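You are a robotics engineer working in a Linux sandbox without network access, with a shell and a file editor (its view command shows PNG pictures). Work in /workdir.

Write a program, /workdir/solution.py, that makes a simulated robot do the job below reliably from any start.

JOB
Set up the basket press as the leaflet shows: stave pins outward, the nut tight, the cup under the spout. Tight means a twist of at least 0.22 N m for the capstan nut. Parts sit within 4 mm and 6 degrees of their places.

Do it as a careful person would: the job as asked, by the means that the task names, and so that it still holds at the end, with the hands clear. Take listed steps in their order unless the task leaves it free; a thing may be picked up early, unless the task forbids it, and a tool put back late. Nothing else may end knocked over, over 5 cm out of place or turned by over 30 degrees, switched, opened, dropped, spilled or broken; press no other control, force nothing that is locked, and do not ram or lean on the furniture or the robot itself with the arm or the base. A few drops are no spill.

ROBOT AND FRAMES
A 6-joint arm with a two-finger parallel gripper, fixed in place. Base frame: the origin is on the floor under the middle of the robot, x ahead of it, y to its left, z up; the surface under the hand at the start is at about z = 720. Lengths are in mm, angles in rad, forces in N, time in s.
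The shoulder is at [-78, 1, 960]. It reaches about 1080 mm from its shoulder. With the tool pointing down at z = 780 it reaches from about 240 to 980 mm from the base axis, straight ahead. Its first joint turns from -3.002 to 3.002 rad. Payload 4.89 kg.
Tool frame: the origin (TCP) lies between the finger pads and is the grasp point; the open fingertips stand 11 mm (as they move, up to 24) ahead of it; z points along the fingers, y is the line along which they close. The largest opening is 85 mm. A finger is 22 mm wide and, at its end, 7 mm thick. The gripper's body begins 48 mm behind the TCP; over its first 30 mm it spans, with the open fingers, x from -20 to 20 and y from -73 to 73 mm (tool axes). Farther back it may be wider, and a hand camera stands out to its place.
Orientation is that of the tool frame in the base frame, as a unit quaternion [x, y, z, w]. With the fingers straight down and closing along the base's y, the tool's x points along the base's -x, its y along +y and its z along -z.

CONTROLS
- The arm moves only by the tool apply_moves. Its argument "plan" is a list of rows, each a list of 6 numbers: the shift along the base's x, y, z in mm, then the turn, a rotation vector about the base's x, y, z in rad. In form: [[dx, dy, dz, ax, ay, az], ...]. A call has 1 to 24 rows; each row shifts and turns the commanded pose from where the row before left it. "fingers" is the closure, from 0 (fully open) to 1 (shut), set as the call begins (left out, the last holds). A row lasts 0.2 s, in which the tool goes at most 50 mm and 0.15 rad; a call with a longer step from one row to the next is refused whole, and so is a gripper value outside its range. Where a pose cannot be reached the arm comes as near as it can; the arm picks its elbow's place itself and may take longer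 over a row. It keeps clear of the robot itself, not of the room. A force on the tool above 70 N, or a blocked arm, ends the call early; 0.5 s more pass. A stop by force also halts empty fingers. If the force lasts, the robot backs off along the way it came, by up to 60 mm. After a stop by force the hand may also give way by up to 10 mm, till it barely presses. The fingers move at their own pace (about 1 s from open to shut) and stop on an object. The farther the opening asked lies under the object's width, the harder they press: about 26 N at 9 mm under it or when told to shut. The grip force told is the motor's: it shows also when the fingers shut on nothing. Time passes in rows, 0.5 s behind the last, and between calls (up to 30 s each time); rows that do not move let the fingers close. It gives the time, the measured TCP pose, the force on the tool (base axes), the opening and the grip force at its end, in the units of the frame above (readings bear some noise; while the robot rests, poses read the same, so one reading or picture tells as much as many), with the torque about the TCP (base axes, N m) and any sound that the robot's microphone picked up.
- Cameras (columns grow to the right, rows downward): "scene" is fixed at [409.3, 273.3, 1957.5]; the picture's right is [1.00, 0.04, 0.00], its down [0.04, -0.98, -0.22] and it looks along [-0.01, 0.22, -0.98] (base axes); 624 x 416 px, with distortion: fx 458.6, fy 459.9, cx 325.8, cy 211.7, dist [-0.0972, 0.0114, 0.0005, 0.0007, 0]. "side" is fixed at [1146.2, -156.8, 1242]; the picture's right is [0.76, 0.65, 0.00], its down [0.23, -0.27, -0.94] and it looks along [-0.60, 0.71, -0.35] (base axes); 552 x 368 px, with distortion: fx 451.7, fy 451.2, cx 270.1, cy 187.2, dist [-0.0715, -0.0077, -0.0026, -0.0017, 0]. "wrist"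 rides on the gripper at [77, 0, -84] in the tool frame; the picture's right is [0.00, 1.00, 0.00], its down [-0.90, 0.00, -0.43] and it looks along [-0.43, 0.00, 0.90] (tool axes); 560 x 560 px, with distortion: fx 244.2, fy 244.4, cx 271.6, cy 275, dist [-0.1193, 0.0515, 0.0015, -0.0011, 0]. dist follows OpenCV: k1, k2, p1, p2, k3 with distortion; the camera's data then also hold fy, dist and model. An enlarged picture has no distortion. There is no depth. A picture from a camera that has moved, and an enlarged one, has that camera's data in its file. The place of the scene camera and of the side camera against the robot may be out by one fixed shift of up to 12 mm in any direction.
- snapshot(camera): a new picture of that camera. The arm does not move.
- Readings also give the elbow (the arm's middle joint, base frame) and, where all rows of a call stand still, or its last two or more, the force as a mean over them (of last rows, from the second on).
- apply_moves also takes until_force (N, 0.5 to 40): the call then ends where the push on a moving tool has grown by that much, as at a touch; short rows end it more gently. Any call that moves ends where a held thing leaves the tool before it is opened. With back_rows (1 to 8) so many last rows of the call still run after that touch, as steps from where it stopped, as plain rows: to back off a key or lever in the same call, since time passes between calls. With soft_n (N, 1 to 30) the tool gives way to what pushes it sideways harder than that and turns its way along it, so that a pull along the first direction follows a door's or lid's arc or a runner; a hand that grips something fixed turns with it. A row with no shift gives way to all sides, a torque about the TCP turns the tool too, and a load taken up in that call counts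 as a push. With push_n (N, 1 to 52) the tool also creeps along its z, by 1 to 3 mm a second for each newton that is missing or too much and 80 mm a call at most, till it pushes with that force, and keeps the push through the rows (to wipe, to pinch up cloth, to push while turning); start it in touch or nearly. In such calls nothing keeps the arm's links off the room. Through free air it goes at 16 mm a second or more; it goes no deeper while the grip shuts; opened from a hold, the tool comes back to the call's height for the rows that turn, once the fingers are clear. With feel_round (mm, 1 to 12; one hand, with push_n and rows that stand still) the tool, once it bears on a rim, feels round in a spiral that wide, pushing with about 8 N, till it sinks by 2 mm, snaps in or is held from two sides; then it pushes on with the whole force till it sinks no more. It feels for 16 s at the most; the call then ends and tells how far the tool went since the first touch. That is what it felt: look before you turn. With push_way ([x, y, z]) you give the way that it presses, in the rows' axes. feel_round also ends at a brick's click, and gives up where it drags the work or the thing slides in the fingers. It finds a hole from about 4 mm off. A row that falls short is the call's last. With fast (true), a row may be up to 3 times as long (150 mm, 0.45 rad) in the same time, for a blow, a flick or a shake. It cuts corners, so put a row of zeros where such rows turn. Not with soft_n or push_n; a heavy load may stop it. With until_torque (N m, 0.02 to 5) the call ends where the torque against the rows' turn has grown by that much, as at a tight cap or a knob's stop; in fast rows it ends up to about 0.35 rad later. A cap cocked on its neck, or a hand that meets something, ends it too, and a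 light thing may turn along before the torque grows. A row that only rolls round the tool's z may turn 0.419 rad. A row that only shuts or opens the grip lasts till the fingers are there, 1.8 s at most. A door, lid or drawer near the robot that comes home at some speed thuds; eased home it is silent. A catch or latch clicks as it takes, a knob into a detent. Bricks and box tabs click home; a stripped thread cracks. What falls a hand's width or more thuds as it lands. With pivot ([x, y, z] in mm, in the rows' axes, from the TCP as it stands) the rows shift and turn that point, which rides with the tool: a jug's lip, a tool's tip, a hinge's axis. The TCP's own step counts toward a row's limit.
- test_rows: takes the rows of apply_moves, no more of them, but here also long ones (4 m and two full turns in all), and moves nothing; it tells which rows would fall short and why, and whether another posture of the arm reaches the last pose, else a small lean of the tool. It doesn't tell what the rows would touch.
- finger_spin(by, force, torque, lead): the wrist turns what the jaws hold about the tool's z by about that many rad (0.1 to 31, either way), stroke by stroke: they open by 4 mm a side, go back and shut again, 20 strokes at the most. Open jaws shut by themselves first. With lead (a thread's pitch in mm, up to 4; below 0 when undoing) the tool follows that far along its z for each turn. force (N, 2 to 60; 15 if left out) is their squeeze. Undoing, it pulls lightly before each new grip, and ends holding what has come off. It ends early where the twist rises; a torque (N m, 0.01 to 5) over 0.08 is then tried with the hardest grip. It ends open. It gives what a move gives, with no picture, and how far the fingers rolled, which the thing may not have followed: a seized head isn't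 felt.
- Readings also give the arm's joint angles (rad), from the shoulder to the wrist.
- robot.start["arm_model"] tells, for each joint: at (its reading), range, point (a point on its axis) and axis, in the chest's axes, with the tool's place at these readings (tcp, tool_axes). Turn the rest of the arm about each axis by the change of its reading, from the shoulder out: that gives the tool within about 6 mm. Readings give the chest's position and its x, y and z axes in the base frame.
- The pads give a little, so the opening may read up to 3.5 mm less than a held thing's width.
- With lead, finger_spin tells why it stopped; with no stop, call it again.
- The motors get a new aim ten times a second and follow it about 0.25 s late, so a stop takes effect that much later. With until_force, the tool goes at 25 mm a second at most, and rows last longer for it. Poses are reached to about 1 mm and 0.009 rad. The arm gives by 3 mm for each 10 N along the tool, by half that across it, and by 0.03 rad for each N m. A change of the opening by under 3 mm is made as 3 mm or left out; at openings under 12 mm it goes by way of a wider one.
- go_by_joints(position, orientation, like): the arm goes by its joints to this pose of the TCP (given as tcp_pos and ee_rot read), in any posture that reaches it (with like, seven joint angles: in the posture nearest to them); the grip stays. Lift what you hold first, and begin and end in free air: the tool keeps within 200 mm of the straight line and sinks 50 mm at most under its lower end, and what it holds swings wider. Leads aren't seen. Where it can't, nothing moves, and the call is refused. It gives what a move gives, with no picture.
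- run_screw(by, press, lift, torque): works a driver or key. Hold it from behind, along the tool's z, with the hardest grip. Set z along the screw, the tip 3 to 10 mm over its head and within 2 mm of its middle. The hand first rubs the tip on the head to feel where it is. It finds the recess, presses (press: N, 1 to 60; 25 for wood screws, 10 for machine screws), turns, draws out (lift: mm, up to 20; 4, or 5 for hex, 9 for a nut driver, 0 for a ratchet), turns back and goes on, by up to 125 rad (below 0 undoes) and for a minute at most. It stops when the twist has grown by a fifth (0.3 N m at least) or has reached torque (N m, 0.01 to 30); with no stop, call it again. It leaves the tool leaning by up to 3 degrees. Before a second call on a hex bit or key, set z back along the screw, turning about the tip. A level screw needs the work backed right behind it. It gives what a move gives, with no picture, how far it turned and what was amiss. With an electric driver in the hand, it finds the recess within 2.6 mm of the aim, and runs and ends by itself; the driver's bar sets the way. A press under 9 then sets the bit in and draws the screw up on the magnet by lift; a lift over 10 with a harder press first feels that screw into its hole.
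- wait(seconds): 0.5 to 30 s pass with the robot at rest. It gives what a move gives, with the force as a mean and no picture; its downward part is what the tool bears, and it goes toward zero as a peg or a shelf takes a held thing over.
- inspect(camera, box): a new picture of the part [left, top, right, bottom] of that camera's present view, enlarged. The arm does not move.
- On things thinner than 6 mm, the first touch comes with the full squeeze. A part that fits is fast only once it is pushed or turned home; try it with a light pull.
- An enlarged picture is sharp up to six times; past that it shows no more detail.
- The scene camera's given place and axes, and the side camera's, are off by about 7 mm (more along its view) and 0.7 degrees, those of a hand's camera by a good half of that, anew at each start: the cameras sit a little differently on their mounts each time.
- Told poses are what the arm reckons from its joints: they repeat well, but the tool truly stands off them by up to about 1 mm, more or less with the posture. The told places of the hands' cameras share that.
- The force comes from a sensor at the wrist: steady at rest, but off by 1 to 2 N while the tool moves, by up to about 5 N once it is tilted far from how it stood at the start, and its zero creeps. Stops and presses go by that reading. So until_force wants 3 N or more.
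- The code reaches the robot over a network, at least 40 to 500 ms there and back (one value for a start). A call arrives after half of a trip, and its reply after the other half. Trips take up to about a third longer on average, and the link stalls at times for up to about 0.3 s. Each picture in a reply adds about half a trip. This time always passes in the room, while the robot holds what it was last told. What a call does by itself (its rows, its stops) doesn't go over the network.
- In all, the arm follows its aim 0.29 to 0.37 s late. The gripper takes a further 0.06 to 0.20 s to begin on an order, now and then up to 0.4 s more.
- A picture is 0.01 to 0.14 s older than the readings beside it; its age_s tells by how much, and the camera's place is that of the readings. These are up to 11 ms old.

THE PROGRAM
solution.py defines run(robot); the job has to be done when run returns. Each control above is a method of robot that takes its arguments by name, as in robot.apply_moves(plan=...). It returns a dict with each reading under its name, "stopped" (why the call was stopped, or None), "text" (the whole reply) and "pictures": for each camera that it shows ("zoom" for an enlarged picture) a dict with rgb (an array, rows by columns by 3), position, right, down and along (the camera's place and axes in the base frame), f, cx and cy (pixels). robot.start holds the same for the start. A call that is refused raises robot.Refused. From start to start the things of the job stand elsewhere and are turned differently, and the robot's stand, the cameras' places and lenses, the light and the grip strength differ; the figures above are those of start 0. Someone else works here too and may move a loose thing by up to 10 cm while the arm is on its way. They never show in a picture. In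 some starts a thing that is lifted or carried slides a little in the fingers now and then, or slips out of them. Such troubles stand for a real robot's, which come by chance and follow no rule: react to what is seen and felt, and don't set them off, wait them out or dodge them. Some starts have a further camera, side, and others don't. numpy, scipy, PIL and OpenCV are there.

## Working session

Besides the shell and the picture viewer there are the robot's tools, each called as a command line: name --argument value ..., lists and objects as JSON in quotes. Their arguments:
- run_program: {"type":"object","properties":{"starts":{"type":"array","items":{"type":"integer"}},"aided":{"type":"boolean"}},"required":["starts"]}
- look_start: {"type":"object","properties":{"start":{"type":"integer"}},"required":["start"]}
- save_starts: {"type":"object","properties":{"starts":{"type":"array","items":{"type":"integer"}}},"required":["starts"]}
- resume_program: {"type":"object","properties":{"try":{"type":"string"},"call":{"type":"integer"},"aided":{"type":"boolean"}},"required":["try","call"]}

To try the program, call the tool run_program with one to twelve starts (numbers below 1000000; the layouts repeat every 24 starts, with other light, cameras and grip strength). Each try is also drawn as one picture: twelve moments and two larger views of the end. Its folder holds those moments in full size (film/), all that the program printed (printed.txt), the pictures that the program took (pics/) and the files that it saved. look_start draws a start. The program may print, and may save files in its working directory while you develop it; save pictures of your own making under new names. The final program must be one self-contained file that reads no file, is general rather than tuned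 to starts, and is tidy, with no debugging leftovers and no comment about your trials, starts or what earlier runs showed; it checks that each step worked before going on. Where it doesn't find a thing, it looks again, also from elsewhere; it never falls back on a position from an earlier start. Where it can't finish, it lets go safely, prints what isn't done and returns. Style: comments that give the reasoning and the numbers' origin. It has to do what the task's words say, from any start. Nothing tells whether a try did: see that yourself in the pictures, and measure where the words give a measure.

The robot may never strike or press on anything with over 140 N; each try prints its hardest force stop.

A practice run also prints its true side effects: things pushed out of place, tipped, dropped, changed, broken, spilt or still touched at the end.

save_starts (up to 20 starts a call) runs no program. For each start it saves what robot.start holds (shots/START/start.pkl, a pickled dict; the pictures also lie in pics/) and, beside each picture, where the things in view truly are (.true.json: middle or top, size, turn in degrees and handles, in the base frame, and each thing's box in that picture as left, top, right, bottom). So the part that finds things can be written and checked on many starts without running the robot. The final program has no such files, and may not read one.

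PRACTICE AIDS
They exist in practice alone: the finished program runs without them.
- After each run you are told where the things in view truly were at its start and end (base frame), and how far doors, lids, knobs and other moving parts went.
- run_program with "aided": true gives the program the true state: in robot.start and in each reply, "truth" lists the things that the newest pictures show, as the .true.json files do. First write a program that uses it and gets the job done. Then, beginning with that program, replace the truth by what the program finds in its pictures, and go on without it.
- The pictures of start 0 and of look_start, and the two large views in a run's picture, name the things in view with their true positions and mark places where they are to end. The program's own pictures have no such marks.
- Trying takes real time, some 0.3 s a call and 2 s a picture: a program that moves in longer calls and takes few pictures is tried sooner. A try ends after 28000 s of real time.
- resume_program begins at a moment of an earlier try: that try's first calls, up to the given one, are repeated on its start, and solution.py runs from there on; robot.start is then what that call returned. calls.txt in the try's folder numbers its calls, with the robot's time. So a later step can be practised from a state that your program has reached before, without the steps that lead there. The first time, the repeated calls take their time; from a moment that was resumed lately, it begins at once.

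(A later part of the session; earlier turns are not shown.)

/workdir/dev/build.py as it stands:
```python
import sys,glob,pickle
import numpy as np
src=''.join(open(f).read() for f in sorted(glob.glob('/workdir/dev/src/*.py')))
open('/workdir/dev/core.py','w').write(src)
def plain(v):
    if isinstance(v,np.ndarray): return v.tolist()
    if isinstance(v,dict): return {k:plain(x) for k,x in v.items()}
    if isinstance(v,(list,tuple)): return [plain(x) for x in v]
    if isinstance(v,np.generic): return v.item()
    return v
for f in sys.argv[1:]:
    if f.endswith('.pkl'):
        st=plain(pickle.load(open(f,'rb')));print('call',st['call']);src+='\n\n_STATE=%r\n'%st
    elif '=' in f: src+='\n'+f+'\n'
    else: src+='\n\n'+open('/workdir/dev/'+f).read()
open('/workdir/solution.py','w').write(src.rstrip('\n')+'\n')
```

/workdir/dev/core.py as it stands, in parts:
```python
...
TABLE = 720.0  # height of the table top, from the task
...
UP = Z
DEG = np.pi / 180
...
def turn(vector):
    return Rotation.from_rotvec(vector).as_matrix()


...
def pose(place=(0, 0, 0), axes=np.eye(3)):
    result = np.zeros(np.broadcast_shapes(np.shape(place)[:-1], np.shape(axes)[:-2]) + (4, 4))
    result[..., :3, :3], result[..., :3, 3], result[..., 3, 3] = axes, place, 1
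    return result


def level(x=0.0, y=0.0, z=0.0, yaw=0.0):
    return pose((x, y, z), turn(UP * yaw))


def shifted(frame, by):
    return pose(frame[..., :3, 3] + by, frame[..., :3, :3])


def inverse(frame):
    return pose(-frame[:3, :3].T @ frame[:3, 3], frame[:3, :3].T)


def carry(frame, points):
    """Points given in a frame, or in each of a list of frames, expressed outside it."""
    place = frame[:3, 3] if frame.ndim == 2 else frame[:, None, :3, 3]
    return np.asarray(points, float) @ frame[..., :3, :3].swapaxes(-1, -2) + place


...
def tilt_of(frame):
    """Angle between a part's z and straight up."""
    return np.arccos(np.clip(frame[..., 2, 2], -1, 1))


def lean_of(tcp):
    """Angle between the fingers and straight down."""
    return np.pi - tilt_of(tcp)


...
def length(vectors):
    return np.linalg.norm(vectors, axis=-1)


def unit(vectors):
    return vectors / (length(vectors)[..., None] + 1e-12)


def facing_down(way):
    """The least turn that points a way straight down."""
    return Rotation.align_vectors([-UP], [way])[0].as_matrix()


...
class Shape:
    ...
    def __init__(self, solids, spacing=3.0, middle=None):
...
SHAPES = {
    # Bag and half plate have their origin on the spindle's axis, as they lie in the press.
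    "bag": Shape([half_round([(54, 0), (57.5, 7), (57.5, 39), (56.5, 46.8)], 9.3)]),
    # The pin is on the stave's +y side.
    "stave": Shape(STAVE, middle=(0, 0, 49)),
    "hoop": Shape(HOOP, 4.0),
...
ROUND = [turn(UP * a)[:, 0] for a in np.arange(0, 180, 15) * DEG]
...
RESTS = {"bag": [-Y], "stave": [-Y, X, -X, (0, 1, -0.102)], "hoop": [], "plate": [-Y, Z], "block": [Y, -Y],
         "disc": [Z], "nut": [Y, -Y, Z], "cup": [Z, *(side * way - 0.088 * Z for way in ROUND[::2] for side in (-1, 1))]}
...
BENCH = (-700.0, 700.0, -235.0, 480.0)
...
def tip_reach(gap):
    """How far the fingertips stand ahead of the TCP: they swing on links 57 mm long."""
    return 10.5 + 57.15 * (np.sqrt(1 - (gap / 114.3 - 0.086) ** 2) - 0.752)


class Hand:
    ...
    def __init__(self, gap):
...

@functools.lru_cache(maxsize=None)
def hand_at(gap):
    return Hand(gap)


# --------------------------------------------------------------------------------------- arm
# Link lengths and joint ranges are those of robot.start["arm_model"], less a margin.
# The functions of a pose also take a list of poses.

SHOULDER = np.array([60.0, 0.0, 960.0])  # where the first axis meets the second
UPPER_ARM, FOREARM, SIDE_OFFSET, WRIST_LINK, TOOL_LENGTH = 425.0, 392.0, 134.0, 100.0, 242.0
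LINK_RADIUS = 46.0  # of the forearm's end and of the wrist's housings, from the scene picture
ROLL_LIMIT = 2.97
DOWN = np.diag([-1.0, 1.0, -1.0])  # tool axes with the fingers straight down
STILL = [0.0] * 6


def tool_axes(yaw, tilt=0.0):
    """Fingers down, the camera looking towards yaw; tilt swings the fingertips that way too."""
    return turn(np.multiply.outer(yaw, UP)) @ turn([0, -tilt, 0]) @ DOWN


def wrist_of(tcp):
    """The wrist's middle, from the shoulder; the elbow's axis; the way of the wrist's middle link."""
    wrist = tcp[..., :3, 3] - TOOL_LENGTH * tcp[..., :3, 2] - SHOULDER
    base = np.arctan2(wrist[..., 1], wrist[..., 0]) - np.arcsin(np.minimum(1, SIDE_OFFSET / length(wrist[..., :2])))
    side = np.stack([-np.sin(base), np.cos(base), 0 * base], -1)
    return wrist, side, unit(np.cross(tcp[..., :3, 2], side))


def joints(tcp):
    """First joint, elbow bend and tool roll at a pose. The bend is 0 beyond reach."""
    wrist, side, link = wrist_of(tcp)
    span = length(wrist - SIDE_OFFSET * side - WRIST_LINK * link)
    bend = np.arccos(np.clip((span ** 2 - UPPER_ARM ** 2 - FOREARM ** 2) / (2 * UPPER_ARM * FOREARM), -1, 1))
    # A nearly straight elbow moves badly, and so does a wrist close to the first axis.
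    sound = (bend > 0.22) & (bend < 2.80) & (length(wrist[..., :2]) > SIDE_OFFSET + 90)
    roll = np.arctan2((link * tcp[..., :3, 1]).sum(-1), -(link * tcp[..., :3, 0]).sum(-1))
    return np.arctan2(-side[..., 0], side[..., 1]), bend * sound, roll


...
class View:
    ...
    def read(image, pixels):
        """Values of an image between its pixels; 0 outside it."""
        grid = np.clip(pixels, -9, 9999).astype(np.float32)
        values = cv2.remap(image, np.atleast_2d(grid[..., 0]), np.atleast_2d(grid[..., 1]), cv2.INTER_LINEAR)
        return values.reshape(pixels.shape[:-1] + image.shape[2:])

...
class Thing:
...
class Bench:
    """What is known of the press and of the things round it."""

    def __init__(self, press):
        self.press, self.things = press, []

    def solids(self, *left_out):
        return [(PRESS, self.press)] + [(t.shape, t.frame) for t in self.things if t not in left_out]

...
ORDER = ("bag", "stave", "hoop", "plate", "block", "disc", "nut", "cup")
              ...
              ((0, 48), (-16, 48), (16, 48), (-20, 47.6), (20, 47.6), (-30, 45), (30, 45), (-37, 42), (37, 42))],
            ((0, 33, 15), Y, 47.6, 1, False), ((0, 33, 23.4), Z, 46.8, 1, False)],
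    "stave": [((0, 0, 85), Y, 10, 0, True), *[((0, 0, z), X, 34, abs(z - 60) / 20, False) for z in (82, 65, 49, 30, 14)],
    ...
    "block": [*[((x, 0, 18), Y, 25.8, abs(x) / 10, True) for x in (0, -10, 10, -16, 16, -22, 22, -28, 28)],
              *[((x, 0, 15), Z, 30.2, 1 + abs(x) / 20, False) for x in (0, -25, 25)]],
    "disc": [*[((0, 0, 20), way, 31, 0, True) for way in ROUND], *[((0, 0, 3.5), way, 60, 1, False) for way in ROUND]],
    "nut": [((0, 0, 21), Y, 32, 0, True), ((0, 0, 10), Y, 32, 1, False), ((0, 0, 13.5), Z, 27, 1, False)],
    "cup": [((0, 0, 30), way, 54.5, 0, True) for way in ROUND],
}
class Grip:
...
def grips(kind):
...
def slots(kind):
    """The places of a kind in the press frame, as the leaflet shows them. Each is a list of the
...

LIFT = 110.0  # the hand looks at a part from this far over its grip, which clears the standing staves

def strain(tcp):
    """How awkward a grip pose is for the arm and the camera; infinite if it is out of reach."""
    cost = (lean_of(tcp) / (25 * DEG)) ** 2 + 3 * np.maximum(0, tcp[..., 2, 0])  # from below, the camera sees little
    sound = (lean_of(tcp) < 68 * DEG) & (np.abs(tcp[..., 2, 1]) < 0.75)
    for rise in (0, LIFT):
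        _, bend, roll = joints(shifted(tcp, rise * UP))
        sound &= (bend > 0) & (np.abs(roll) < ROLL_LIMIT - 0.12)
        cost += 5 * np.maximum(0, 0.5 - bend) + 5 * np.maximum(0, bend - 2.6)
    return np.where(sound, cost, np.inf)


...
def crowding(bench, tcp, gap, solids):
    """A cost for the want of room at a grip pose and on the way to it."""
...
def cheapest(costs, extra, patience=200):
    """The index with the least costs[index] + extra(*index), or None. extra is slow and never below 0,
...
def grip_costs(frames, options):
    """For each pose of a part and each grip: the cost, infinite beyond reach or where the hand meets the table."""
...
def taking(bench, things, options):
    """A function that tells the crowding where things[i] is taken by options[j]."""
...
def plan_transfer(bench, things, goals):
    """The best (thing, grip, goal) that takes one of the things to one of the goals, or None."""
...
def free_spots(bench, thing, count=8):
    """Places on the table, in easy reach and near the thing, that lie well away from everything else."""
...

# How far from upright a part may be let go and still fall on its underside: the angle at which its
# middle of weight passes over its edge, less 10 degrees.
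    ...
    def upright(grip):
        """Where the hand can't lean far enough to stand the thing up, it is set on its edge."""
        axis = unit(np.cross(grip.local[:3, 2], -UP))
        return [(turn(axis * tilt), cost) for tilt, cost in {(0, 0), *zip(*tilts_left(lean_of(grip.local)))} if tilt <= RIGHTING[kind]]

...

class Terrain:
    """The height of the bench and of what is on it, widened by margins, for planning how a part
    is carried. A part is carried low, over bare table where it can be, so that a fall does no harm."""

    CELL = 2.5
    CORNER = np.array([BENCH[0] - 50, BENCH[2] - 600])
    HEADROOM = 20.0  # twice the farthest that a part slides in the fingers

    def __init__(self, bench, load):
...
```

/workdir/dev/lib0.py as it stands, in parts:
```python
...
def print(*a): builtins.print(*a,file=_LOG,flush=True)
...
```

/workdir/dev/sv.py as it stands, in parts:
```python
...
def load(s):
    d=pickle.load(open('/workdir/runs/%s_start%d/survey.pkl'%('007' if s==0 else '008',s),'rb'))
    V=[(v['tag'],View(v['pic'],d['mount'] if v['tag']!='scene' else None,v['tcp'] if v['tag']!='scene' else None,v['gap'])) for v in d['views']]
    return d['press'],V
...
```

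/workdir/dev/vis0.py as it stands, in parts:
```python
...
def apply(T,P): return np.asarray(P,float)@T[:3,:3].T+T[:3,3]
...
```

```bash
cd /workdir/dev; sed -n 270,282p src/60_job.py; cat t20.py t8.py t19.py dd.py sv.py; ls ../runs ../shots | head -60
```

```text
        """The press as it shows from here, which takes out the arm's error in this posture."""
        press, view = self.bench.press, self.eyes.look(self.bench.press[:3, 3] + 80 * UP, 110)
        others = self.bench.solids(self.load)[1:] + [(self.load.shape, self.arm.tcp @ self.held)]
        seen = refine(PRESS, press, [view], others, (0.7, 0.7, 0.3, 1e-6, 1e-6, 0.001), 1.5)
        return seen if length(seen[:3, 3] - press[:3, 3]) < 1.5 else press

    def lower(self, goal, depth=5.0):
        """Lower the part until it bears on something, at most to a depth under the goal;
        returns how far above the goal it is then."""
        stopped = self.arm.move(shifted(goal, -depth * UP) @ inverse(self.held), 2.0, until_force=4)
        self.check(stopped if "left the tool" in (stopped or "") else None)
        return self.load.middle[2] - carry(goal, self.load.shape.middle)[2]

from sv import *
import time
GT=pickle.load(open('gt.pkl','rb'));s=int(sys.argv[1])
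P,V=load(s)
for kind in ORDER:
  for way in (RESTS[kind][:2] if kind=='cup' else RESTS[kind]+([Z] if kind=='stave' else [])):
    B=Bench(P);B.things=[Thing(k,T) for k,T in GT[s] if ORDER.index(k)>ORDER.index(kind) or k=='leaflet'] if False else [Thing(k,T) for k,T in GT[s] if k not in ORDER or ORDER.index(k)>ORDER.index(kind)]
    B.things+=[Thing('rack',P@level(-280,y)) for y in (-20.3,84.7)]
    t=Thing(kind,P@level(100,150,0));sp=free_spots(B,t,1)
    t.frame=on_spots(t.shape,facing_down(way),sp)[7];B.things.append(t);out=[];t0=time.time()
    goals=[B.press@s_ for a in slots(t.kind) for s_ in a]
    for n in range(4):
        r=plan_aside(B,t,goals)
        if not r: out.append('NONE');break
        out.append('%.0f->%.0f tilt %.0f w%.0f'%(lean_of(t.frame@r[0].local)/DEG,lean_of(r[1]@r[0].local)/DEG,tilt_of(r[1])/DEG,r[0].width));t.frame=r[1]
        if tilt_of(t.frame)<RIGHTING[kind]+.01: break
    print(kind,np.round(way,1),out,'%.0fs'%(time.time()-t0),flush=True)
from sv import *
import time
GT=pickle.load(open('gt.pkl','rb'))
DRAW='-d' in sys.argv
for s in [int(a) for a in sys.argv[1:] if a.isdigit()]:
    P,V=load(s)
    B=Bench(P);B.things=[Thing(k,T) for k,T in GT[s]]+[Thing('rack',P@level(-280,y)) for y in (-20.3,84.7)]
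    out=[];t00=time.time();im=mosaic(P,[v for t,v in V if t=='survey']) if DRAW else None
    def route(t,gr,g,tag):
        t0=time.time()
        held=inverse(gr.local)
        part=carry(held,np.r_[t.shape.hull,thinned(t.shape.cloud,8.0)])
        w=Terrain(B,t).route(shifted(t.frame@gr.local,8*UP),g@gr.local,part,hand_at(round(gr.width)).skin)
        if w is None: out.append('%s NOROUTE'%tag);return
        w=np.array(w);m=carry(w,[carry(held,t.shape.middle)])[:,0];low=carry(w,part)[...,2].min(1)-TABLE
        if DRAW:
            print(tag,'rows',len(paced(list(w),25)),'low max %.0f mean %.0f'%(low.max(),low.mean()),'lean %.0f %.0f'%(lean_of(w[0])/DEG,lean_of(w[-1])/DEG),'%.1fs'%(time.time()-t0))
            for q,l in zip(carry(inverse(P),m),low): cv2.circle(im,(int(q[0]+800)//2,int(480-q[1])//2),1,(255,int(255-min(255,l*1.5)),0),-1)
    for kind in ORDER:
        free=list(slots(kind))
        while free:
            t0=time.time();goals=[P@T for sl in free for T in sl]
            r=plan_transfer(B,B.loose(kind),goals)
            if time.time()-t0>8: out.append('%s slow %.0f'%(kind,time.time()-t0))
            if r is None:
                for t in B.loose(kind):
                    r=plan_aside(B,t,goals)
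                    if r: out.append('%s aside(r%d tilt%d w%d %.0fs)'%(kind,length(t.middle[:2]-SHOULDER[:2]),lean_of(t.frame@r[0].local)/DEG,r[0].width,time.time()-t0));route(t,r[0],shifted(r[1],20*UP),kind);t.frame=r[1];break
                if r: continue
                t=B.loose(kind)[0];g=goals[0];out.append('%s STUCK r=%d %s %.0fs'%(kind,length(t.middle[:2]-SHOULDER[:2]),carry(inverse(P),t.middle).round(),time.time()-t0))
            else:
                t,gr,g=r
                o,h=ENTRIES[kind][:2]
                route(t,gr,shifted(g,o*unit((carry(g,t.shape.middle)-P[:3,3])*(1,1,0))+h*UP),kind)
            t.frame=g;t.slot=1;free=[sl for sl in free if not any(np.allclose(P@T,g) for T in sl)]
    print(s,out,'%.0fs'%(time.time()-t00),flush=True)
    if DRAW: sheet([cv2.resize(im,None,fx=1.5,fy=1.5)],'/tmp/a.png',1)
from sv import *
import time
for i in map(int,sys.argv[1:]):
    d=pickle.load(open('drops/%02d.pkl'%i,'rb'));B=Bench(d['press']);B.things=[Thing(k,f) for k,f,n in d['things']]
    for t,(_,_,n) in zip(B.things,d['things']):
        if not n or t.standing: continue
        t0=time.time();goals=[B.press@s for a in slots(t.kind) for s in a]
        a=tilt_of(t.frame)<25*DEG and plan_transfer(B,[t],goals)
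        r=None if a else plan_aside(B,t,goals)
        print(i,t.kind,carry(inverse(B.press),t.middle).round(),'r %.0f'%length(t.middle[:2]-SHOULDER[:2]),'tilt %.0f'%(tilt_of(t.frame)/DEG),'up',t.frame[2,:3].round(1),'DIRECT' if a else 'NONE' if not r else 'aside lean %.0f -> %.0f, set tilt %.0f w %.0f'%(lean_of(t.frame@r[0].local)/DEG,lean_of(r[1]@r[0].local)/DEG,tilt_of(r[1])/DEG,r[0].width),'%.0fs'%(time.time()-t0),flush=True)
from sv import *
import glob
def loadd(f):
    d=pickle.load(open(f,'rb'));V=[]
    for x in d['views']:
        v=View.__new__(View);v.__dict__.update(x);V.append(v)
    B=Bench(d['press'])
    for k,fr,sl in d['things']:
        t=Thing(k,fr);t.slot=sl;B.things.append(t)
    return d,B,V
FILES=sorted(glob.glob('/workdir/runs/016_start*/drop_*.pkl'))
def draw(v,items):
    im=v.raw.copy()
    for shape,frame,col in items:
        o=Outline(v,shape,frame)
        for q in v.project(carry(frame,o.points)): cv2.circle(im,tuple(np.int32(q*16).tolist()),14,col,-1,cv2.LINE_AA,4)
    return im
if __name__=='__main__':
    d,B,V=loadd(FILES[int(sys.argv[1])]);print(FILES[int(sys.argv[1])],[v.size for v in V],[np.round(v.eye-carry(d['at'],SHAPES[d['kind']].middle)) for v in V],d['truth'][:2])
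    sheet([cv2.resize(v.raw,(420,420),interpolation=cv2.INTER_AREA) for v in V],'/tmp/a.png',4)
import sys,pickle,json
sys.path.insert(0,'/workdir/dev')
from core import *
np.set_printoptions(suppress=True,precision=2,linewidth=200)
STARTS=[0,1,2,3,4,5,6,7,8,9,10,16,17]
def load(s):
    d=pickle.load(open('/workdir/runs/%s_start%d/survey.pkl'%('007' if s==0 else '008',s),'rb'))
    V=[(v['tag'],View(v['pic'],d['mount'] if v['tag']!='scene' else None,v['tcp'] if v['tag']!='scene' else None,v['gap'])) for v in d['views']]
    return d['press'],V
def truth(s):
    return json.load(open('/workdir/shots/%d/pics/000_scene.true.json'%s))['things']
def sheet(ims,out,cols):
    h=max(i.shape[0] for i in ims);w=max(i.shape[1] for i in ims)
    W=np.zeros((h*((len(ims)+cols-1)//cols),w*cols,3),np.uint8)
    for k,i in enumerate(ims): W[k//cols*h:k//cols*h+i.shape[0],k%cols*w:k%cols*w+i.shape[1]]=np.clip(i,0,255)
    cv2.imwrite(out,W[...,::-1])
def mosaic(P,views,res=2.,z=0,ext=(-800,750,-380,480)):
    xs=np.arange(ext[0],ext[1],res);ys=np.arange(ext[3],ext[2],-res);X,Y=np.meshgrid(xs,ys)
    G=carry(P,np.stack([X,Y,np.full_like(X,z)],-1));best=np.full(X.shape,1e9);out=np.zeros(X.shape+(3,),np.float32)
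    for v in views:
        px=v.project(G);d=length(G[...,:2]-v.eye[:2]);d[~v.inside(px)]=2e9
        m=d<best;out[m]=View.read(v.rgb,px)[m];best=np.minimum(best,d)
    return out
if __name__=='__main__':
    ims=[]
    for s in map(int,sys.argv[1:]):
        P,V=load(s);im=mosaic(P,[v for t,v in V if t=='survey'])
        cv2.putText(im,str(s),(5,20),0,.7,(255,255,0),2)
        for x in range(-800,750,100):
            for y in range(-300,480,100): cv2.circle(im,((x+800)//2,(480-y)//2),1,(0,255,0),-1)
        ims.append(im)
    sheet(ims,'/tmp/a.png',2)
../runs:
002_start1
003_start0
005_start0
006_start0
007_start0
007_start17
007_start5
007_start7
008_start1
008_start10
008_start16
008_start17
008_start2
008_start3
008_start4
008_start5
008_start6
008_start7
008_start8
008_start9
009_start0
010_start0
011_start0
011_start2
011_start4
011_start5
012_start0
013_start0
014_start0
014_start1
014_start2
014_start3
014_start4
014_start5
015_start0
016_start1
016_start3
016_start6
016_start7
016_start8

../shots:
0
1
10
11
12
13
14
15
16
17
18
19
2
20
21
22
23
```

```bash
cd /workdir/dev; python3 - <<'EOF'
import re
p='src/50_plan.py';s=open(p).read()
a=s.index("# How far from upright a part may be let go");b=s.index("class Terrain:")
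new='''@functools.lru_cache(maxsize=None)
def landings(kind):
    """Ways in a part's frame that may point down as it is let go on the table, the height of its
    middle of weight then, and a cost: for its fall, and for the work left if it doesn't end upright."""
    shape, rests = SHAPES[kind], np.array([-Z, *RESTS[kind]])
    arms = shape.hull - shape.face.mean(0)
    steps = np.arange(800)  # a golden spiral spreads these over the sphere, 7 degrees apart
    ways = np.r_[unit(rests), Rotation.from_euler("yz", np.c_[np.arccos(1 - (steps + 0.5) / 400), 2.39996 * steps]).apply(Z)]
    ends = ways
    for _ in range(400):  # it rolls over its lowest corner till its middle of weight can sink no more
        corner = arms[(ends @ arms.T).argmax(1)]
        ends = unit(ends - 0.008 * unit(corner - ends * (corner * ends).sum(1, keepdims=True)))
    tilts = np.arccos(-ends[:, 2])
    sure = (np.abs(tilts - tilts[:, None]) * (ways @ ways.T > np.cos(11 * DEG))).max(1) < 0.5
    falls = (ways @ arms.T).max(1) - (ends @ arms.T).max(1)
    costs = np.where(tilts < 0.1, 0, 15 + 20 * tilts) + np.where(falls < 0.1, 0, 4 + falls / 4)
    keep = sure | (np.arange(len(ways)) < len(rests))
    return ways[keep], (shape.hull @ ways[keep].T).max(0), costs[keep]


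def releases(kind, grip):
    """For each of the landings: the cost of letting the part go so from a grip, and how far over
    the table that has to be for the hand to stay clear of it."""
    ways, depths, costs = landings(kind)
    down = ways @ grip.local[:3, :3]
    rises = np.maximum(0, (down @ hand_at(round(grip.slack)).hull.T).max(1) + ways @ grip.local[:3, 3] + 1.5 - depths)
    leans = np.arccos(np.clip(down[:, 2], -1, 1))
    sound = (leans < MOST_LEAN - 2 * DEG) & (np.abs(down[:, 1]) < MOST_CANT) & (rises < (0.01 if kind == "stave" else 20))
    return np.where(sound, costs + (leans / (25 * DEG)) ** 2 + 3 * np.maximum(0, -down[:, 0]) + 2 * np.sqrt(rises), np.inf), rises


def on_spots(shape, axes, spots):
    """Poses of a shape that is turned so, then in any way about the vertical, and touches the table on a spot."""
    axes = turn(np.outer(np.arange(0, 360, 20) * DEG, UP)) @ axes
    under = (axes @ shape.middle) * (1, 1, 0) + np.outer((shape.hull @ axes[:, 2].T).min(0), UP)
    return pose(np.array(spots)[:, None] - under, axes).reshape(-1, 4, 4)


def plan_aside(bench, thing, goals=None, held=None):
    """A (grip, pose) that puts a thing on a free spot: upright if it can be, else as nearly so as it can,
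    and turned so that it can go on to one of the goals. held is the grip by which it is in the hand already."""
    kind, spots, others = thing.kind, free_spots(bench, thing), bench.solids(thing)
    if not spots:
        return None
    usable = [(0, held)]
    if not held:
        options = grips(kind)
        costs, at_pick = grip_costs([thing.frame], options)[0], taking(bench, [thing], options)
        totals = np.array([cost + (cost < np.inf and releases(kind, grip)[0].min()) for cost, grip in zip(costs, options)])
        roomy = ((costs[j] + at_pick(0, j), options[j]) for j in np.argsort(totals)[:np.isfinite(totals).sum()])
        usable = itertools.islice((entry for entry in roomy if entry[0] < np.inf), 30)
    choices = []
    for cost, grip in usable:
        later, rises = releases(kind, grip)
        for k in np.argsort(later)[:3]:
            frames = shifted(on_spots(thing.shape, facing_down(landings(kind)[0][k]), spots), rises[k] * UP)
            choices.append((grip, frames, cost + later[k] + grip_costs(frames, [grip])[:, 0] / 2 + np.arange(len(frames)) / 40))
    onward = {}

    def extra(i, k):
        grip, moved = choices[i][0], Thing(kind, choices[i][1][k])
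        cost, key = crowding(bench, moved.frame @ grip.local, grip.slack, others), np.int32(np.round(moved.frame * 20)).tobytes()
        if cost < np.inf and goals is not None and moved.standing and key not in onward:
            trial = Bench(bench.press, [t for t in bench.things if t is not thing])
            onward[key] = 0 if len(onward) < 25 and plan_transfer(trial, [moved], goals) else 15
        return cost + onward.get(key, 0)

    best = choices and cheapest(np.array([choice[2] for choice in choices]), extra)
    return best and (choices[best[0]][0], choices[best[0]][1][best[1]])


def plan_drag(bench, thing):
    """A tool pose whose shut fingertips rest on a thing, and a shift that draws it farther into the clear; or None."""
    points, others = carry(thing.frame, thing.shape.cloud), bench.solids(thing)
    near = KDTree(np.concatenate([carry(frame, shape.cloud) for shape, frame in others]))
    shifts = turn(np.outer(np.arange(0, 360, 15) * DEG, UP))[:, None, :, 0] * np.arange(4, 70, 4.0)[:, None]
    moved = points[::3] + shifts[:, :, None]
    apart = np.minimum(near.query(moved, distance_upper_bound=25)[0], 25)
    blocked = np.maximum.accumulate((apart < 2.5).sum(2), 1) > (near.query(points[::3])[0] < 2.5).sum() + 2
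    blocked |= carry(inverse(bench.press), thing.middle + shifts)[..., 1] < BENCH[2] + 40
    merits = np.where(blocked, -np.inf, apart.mean(2) + apart.min(2) - length(shifts) / 40)
    shift = shifts[np.unravel_index(merits.argmax(), merits.shape)]
    top = points[np.argmax(points[:, 2] - 0.5 * length((points - thing.middle)[:, :2]))]
    axes = np.concatenate([tool_axes(np.arange(0, 360, 15) * DEG, tilt * DEG) for tilt in (0, 15, 30)])
    tcps = pose(top + 2 * UP - axes[:, :, 2] * tip_reach(0), axes)
    best = cheapest(strain(tcps) + strain(shifted(tcps, shift)),
                    lambda k: crowding(bench, tcps[k], 0, others) + crowding(bench, shifted(tcps[k], shift), 0, others))
    return best and merits.max() > -np.inf and (tcps[best[0]], shift)


'''
s=s[:a]+new+s[b:]
s=s.replace('''    def __init__(self, press):
        self.press, self.things = press, []
''','''    def __init__(self, press, things=()):
        self.press, self.things = press, list(things)
''')
s=s.replace('''LIFT = 110.0  # the hand''','''MOST_LEAN, MOST_CANT = 68 * DEG, 0.89  # of the fingers from straight down; sine of the closing line's slope
LIFT = 110.0  # the hand''')
s=s.replace("sound = (lean_of(tcp) < 68 * DEG) & (np.abs(tcp[..., 2, 1]) < 0.75)","sound = (lean_of(tcp) < MOST_LEAN) & (np.abs(tcp[..., 2, 1]) < MOST_CANT)")
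s=s.replace('''    "nut": [((0, 0, 21), Y, 32, 0, True), ((0, 0, 10), Y, 32, 1, False), ((0, 0, 13.5), Z, 27, 1, False)],''','''    "nut": [((0, 0, 21), Y, 32, 0, True), ((0, 0, 10), Y, 32, 1, False), *[((0, y, 13.5), Z, 27, 1, False) for y in (-8, 0, 8)],
            *[((x, 0, 17), np.roll(way, 1), 9.8, 4, False) for x in (-30, 30) for way in ROUND[::2]]],''')
s=s.replace('''            ((0, 33, 15), Y, 47.6, 1, False), ((0, 33, 23.4), Z, 46.8, 1, False)],''','''            ((0, 33, 15), Y, 47.6, 1, False), *[((0, y, 23.4), Z, 46.8, 1, False) for y in (25, 33, 44)]],''')
s=s.replace('''*[((x, 0, 15), Z, 30.2, 1 + abs(x) / 20, False) for x in (0, -25, 25)]],''','''*[((x, 0, 15), Z, 30.2, 1 + abs(x) / 20, False) for x in (0, -25, 25)], ((0, 0, 12), Y, 25.8, 0, False)],''')
s=s.replace('''    "cup": [((0, 0, 30), way, 54.5, 0, True) for way in ROUND],''','''    "cup": [*[((0, 0, 30), way, 54.5, 0, True) for way in ROUND], *[((0, 0, 14), way, 52, 1, False) for way in ROUND]],''')
open(p,'w').write(s)
EOF
cat > t20.py <<'EOF'
from sv import *
import time
GT=pickle.load(open('gt.pkl','rb'));s=int(sys.argv[1])
P,V=load(s)
def roll(shape,d):
    arms=shape.hull-shape.face.mean(0)
    for _ in range(600):
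        c=arms[(arms@d).argmax()];d=unit(d-0.008*unit(c-d*(c@d)))
    return d
for kind in ORDER:
  w,dp,c=landings(kind);print(kind,len(w),'upright',(c<15).sum(),'max tilt to upright %.0f'%(np.arccos(-w[c<15,2]).max()/DEG),'com',SHAPES[kind].face.mean(0))
  for way in (RESTS[kind][:2] if kind=='cup' else RESTS[kind]+([Z] if kind=='stave' else [])+([X] if kind=='block' else [])):
    B=Bench(P);B.things=[Thing(k,T) for k,T in GT[s] if k not in ORDER or ORDER.index(k)>ORDER.index(kind)]
    B.things+=[Thing('rack',P@level(-280,y)) for y in (-20.3,84.7)]
    t=Thing(kind,P@level(100,150,0));sp=free_spots(B,t,1)
    t.frame=on_spots(t.shape,facing_down(way),sp)[int(sys.argv[2])];B.things.append(t);out=[];t0=time.time()
    goals=[B.press@s_ for a in slots(t.kind) for s_ in a]
    for n in range(4):
        r=plan_aside(B,t,goals)
        if not r: out.append('NONE');break
        d=-r[1][2,:3];e=roll(t.shape,d);rise=carry(r[1],t.shape.hull)[:,2].min()-TABLE
        out.append('%.0f->%.0f cant %.0f tilt %.0f->%.0f w%.0f rise %.0f'%(lean_of(t.frame@r[0].local)/DEG,lean_of(r[1]@r[0].local)/DEG,np.arcsin((r[1]@r[0].local)[2,1])/DEG,tilt_of(r[1])/DEG,np.arccos(-e[2])/DEG,r[0].width,rise))
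        if e[2]<-.99 or (kind in('bag','block') and e[2]>.99): break
        f=pose(r[1][:3,3],facing_down(r[1][:3,:3]@e)@r[1][:3,:3]);t.frame=shifted(f,(TABLE-carry(f,t.shape.hull)[:,2].min())*UP)
    print('  ',np.round(way,1),out,'%.0fs'%(time.time()-t0),flush=True)
EOF
python3 build.py && python3 lint.py core.py; timeout 550 python3 t20.py 0 7
```

```text
unused local angles in lathe
unused local x0 in box
unused local x1 in box
unused local y0 in box
unused local y1 in box
unused local outlines in __init__
unused local side in __init__
unused local width in __init__
unused local reach in refine
unused local v in lambda
unused local image in tints
unused local doubled in slid
unused local field in slid
unused local doubt in slid
unused local blur in _maps
unused local left_out in solids
unused local kind in loose
unused local cost in grips
unused local local in grips
unused local x in slots
unused local columns in survey_bench
unused local grid in survey_bench
unused globals ['ALONG_X', 'Job', 'NUT_ARM', 'ndimage', 'plan_drag']
no attr self.__dict__ 513
unused methods ['find_parts', 'find_press', 'work']
long lines [1010, 1042, 1065, 1073, 1169, 1199, 1228, 1232, 1386, 1414, 1419, 1530, 1533, 1588, 1635, 1771, 1774, 1836, 1899]
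bag 579 upright 102 max tilt to upright 56 com [ 0.26 27.83 23.89]
   [-0. -1. -0.] ['8->62 cant -58 tilt 32->0 w47 rise 0'] 1s
stave 761 upright 1 max tilt to upright 0 com [-0.2   0.08 49.27]
   [-0. -1. -0.] ['30->60 cant 0 tilt 0->0 w34 rise 0'] 1s
   [1. 0. 0.] ['45->45 cant 0 tilt 0->0 w10 rise 0'] 1s
   [-1. -0. -0.] ['52->38 cant 0 tilt 0->0 w10 rise 0'] 0s
   [ 0.   1.  -0.1] ['47->38 cant 0 tilt 0->0 w34 rise 0'] 0s
   [0. 0. 1.] ['60->30 cant 0 tilt 90->90 w10 rise 0', '52->38 cant 0 tilt 0->0 w10 rise 0'] 1s
hoop 606 upright 65 max tilt to upright 36 com [ 0.03 -0.05  8.86]
plate 516 upright 184 max tilt to upright 66 com [ 0.23 28.62 10.42]
   [-0. -1. -0.] ['0->52 cant -52 tilt 38->0 w28 rise 0'] 1s
   [0. 0. 1.] ['52->63 cant 5 tilt 64->0 w50 rise 0'] 0s
block 559 upright 110 max tilt to upright 62 com [ 0.06 -0.08 15.04]
   [0. 1. 0.] ['0->62 cant -59 tilt 31->0 w30 rise 0'] 0s
   [-0. -1. -0.] ['8->59 cant 56 tilt 34->0 w30 rise 0'] 0s
   [1. 0. 0.] ['15->17 cant 0 tilt 58->0 w26 rise 0'] 1s
disc 601 upright 261 max tilt to upright 69 com [-0.08  0.03  6.53]
   [0. 0. 1.] ['60->51 cant 3 tilt 69->0 w60 rise 0'] 1s
nut 583 upright 157 max tilt to upright 75 com [-0.01  0.02 14.68]
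   [0. 1. 0.] ['15->50 cant -50 tilt 40->0 w27 rise 0'] 1s
   [-0. -1. -0.] ['23->51 cant -51 tilt 39->0 w27 rise 0'] 1s
   [0. 0. 1.] ['60->45 cant -4 tilt 75->0 w32 rise 0'] 0s
cup 609 upright 102 max tilt to upright 42 com [-0.06  0.04 18.88]
   [0. 0. 1.] ['52->43 cant 0 tilt 85->85 w52 rise 0', '33->53 cant 0 tilt 0->0 w54 rise 0'] 2s
   [-1.  -0.  -0.1] ['47->38 cant 0 tilt 0->0 w54 rise 0'] 1s
```

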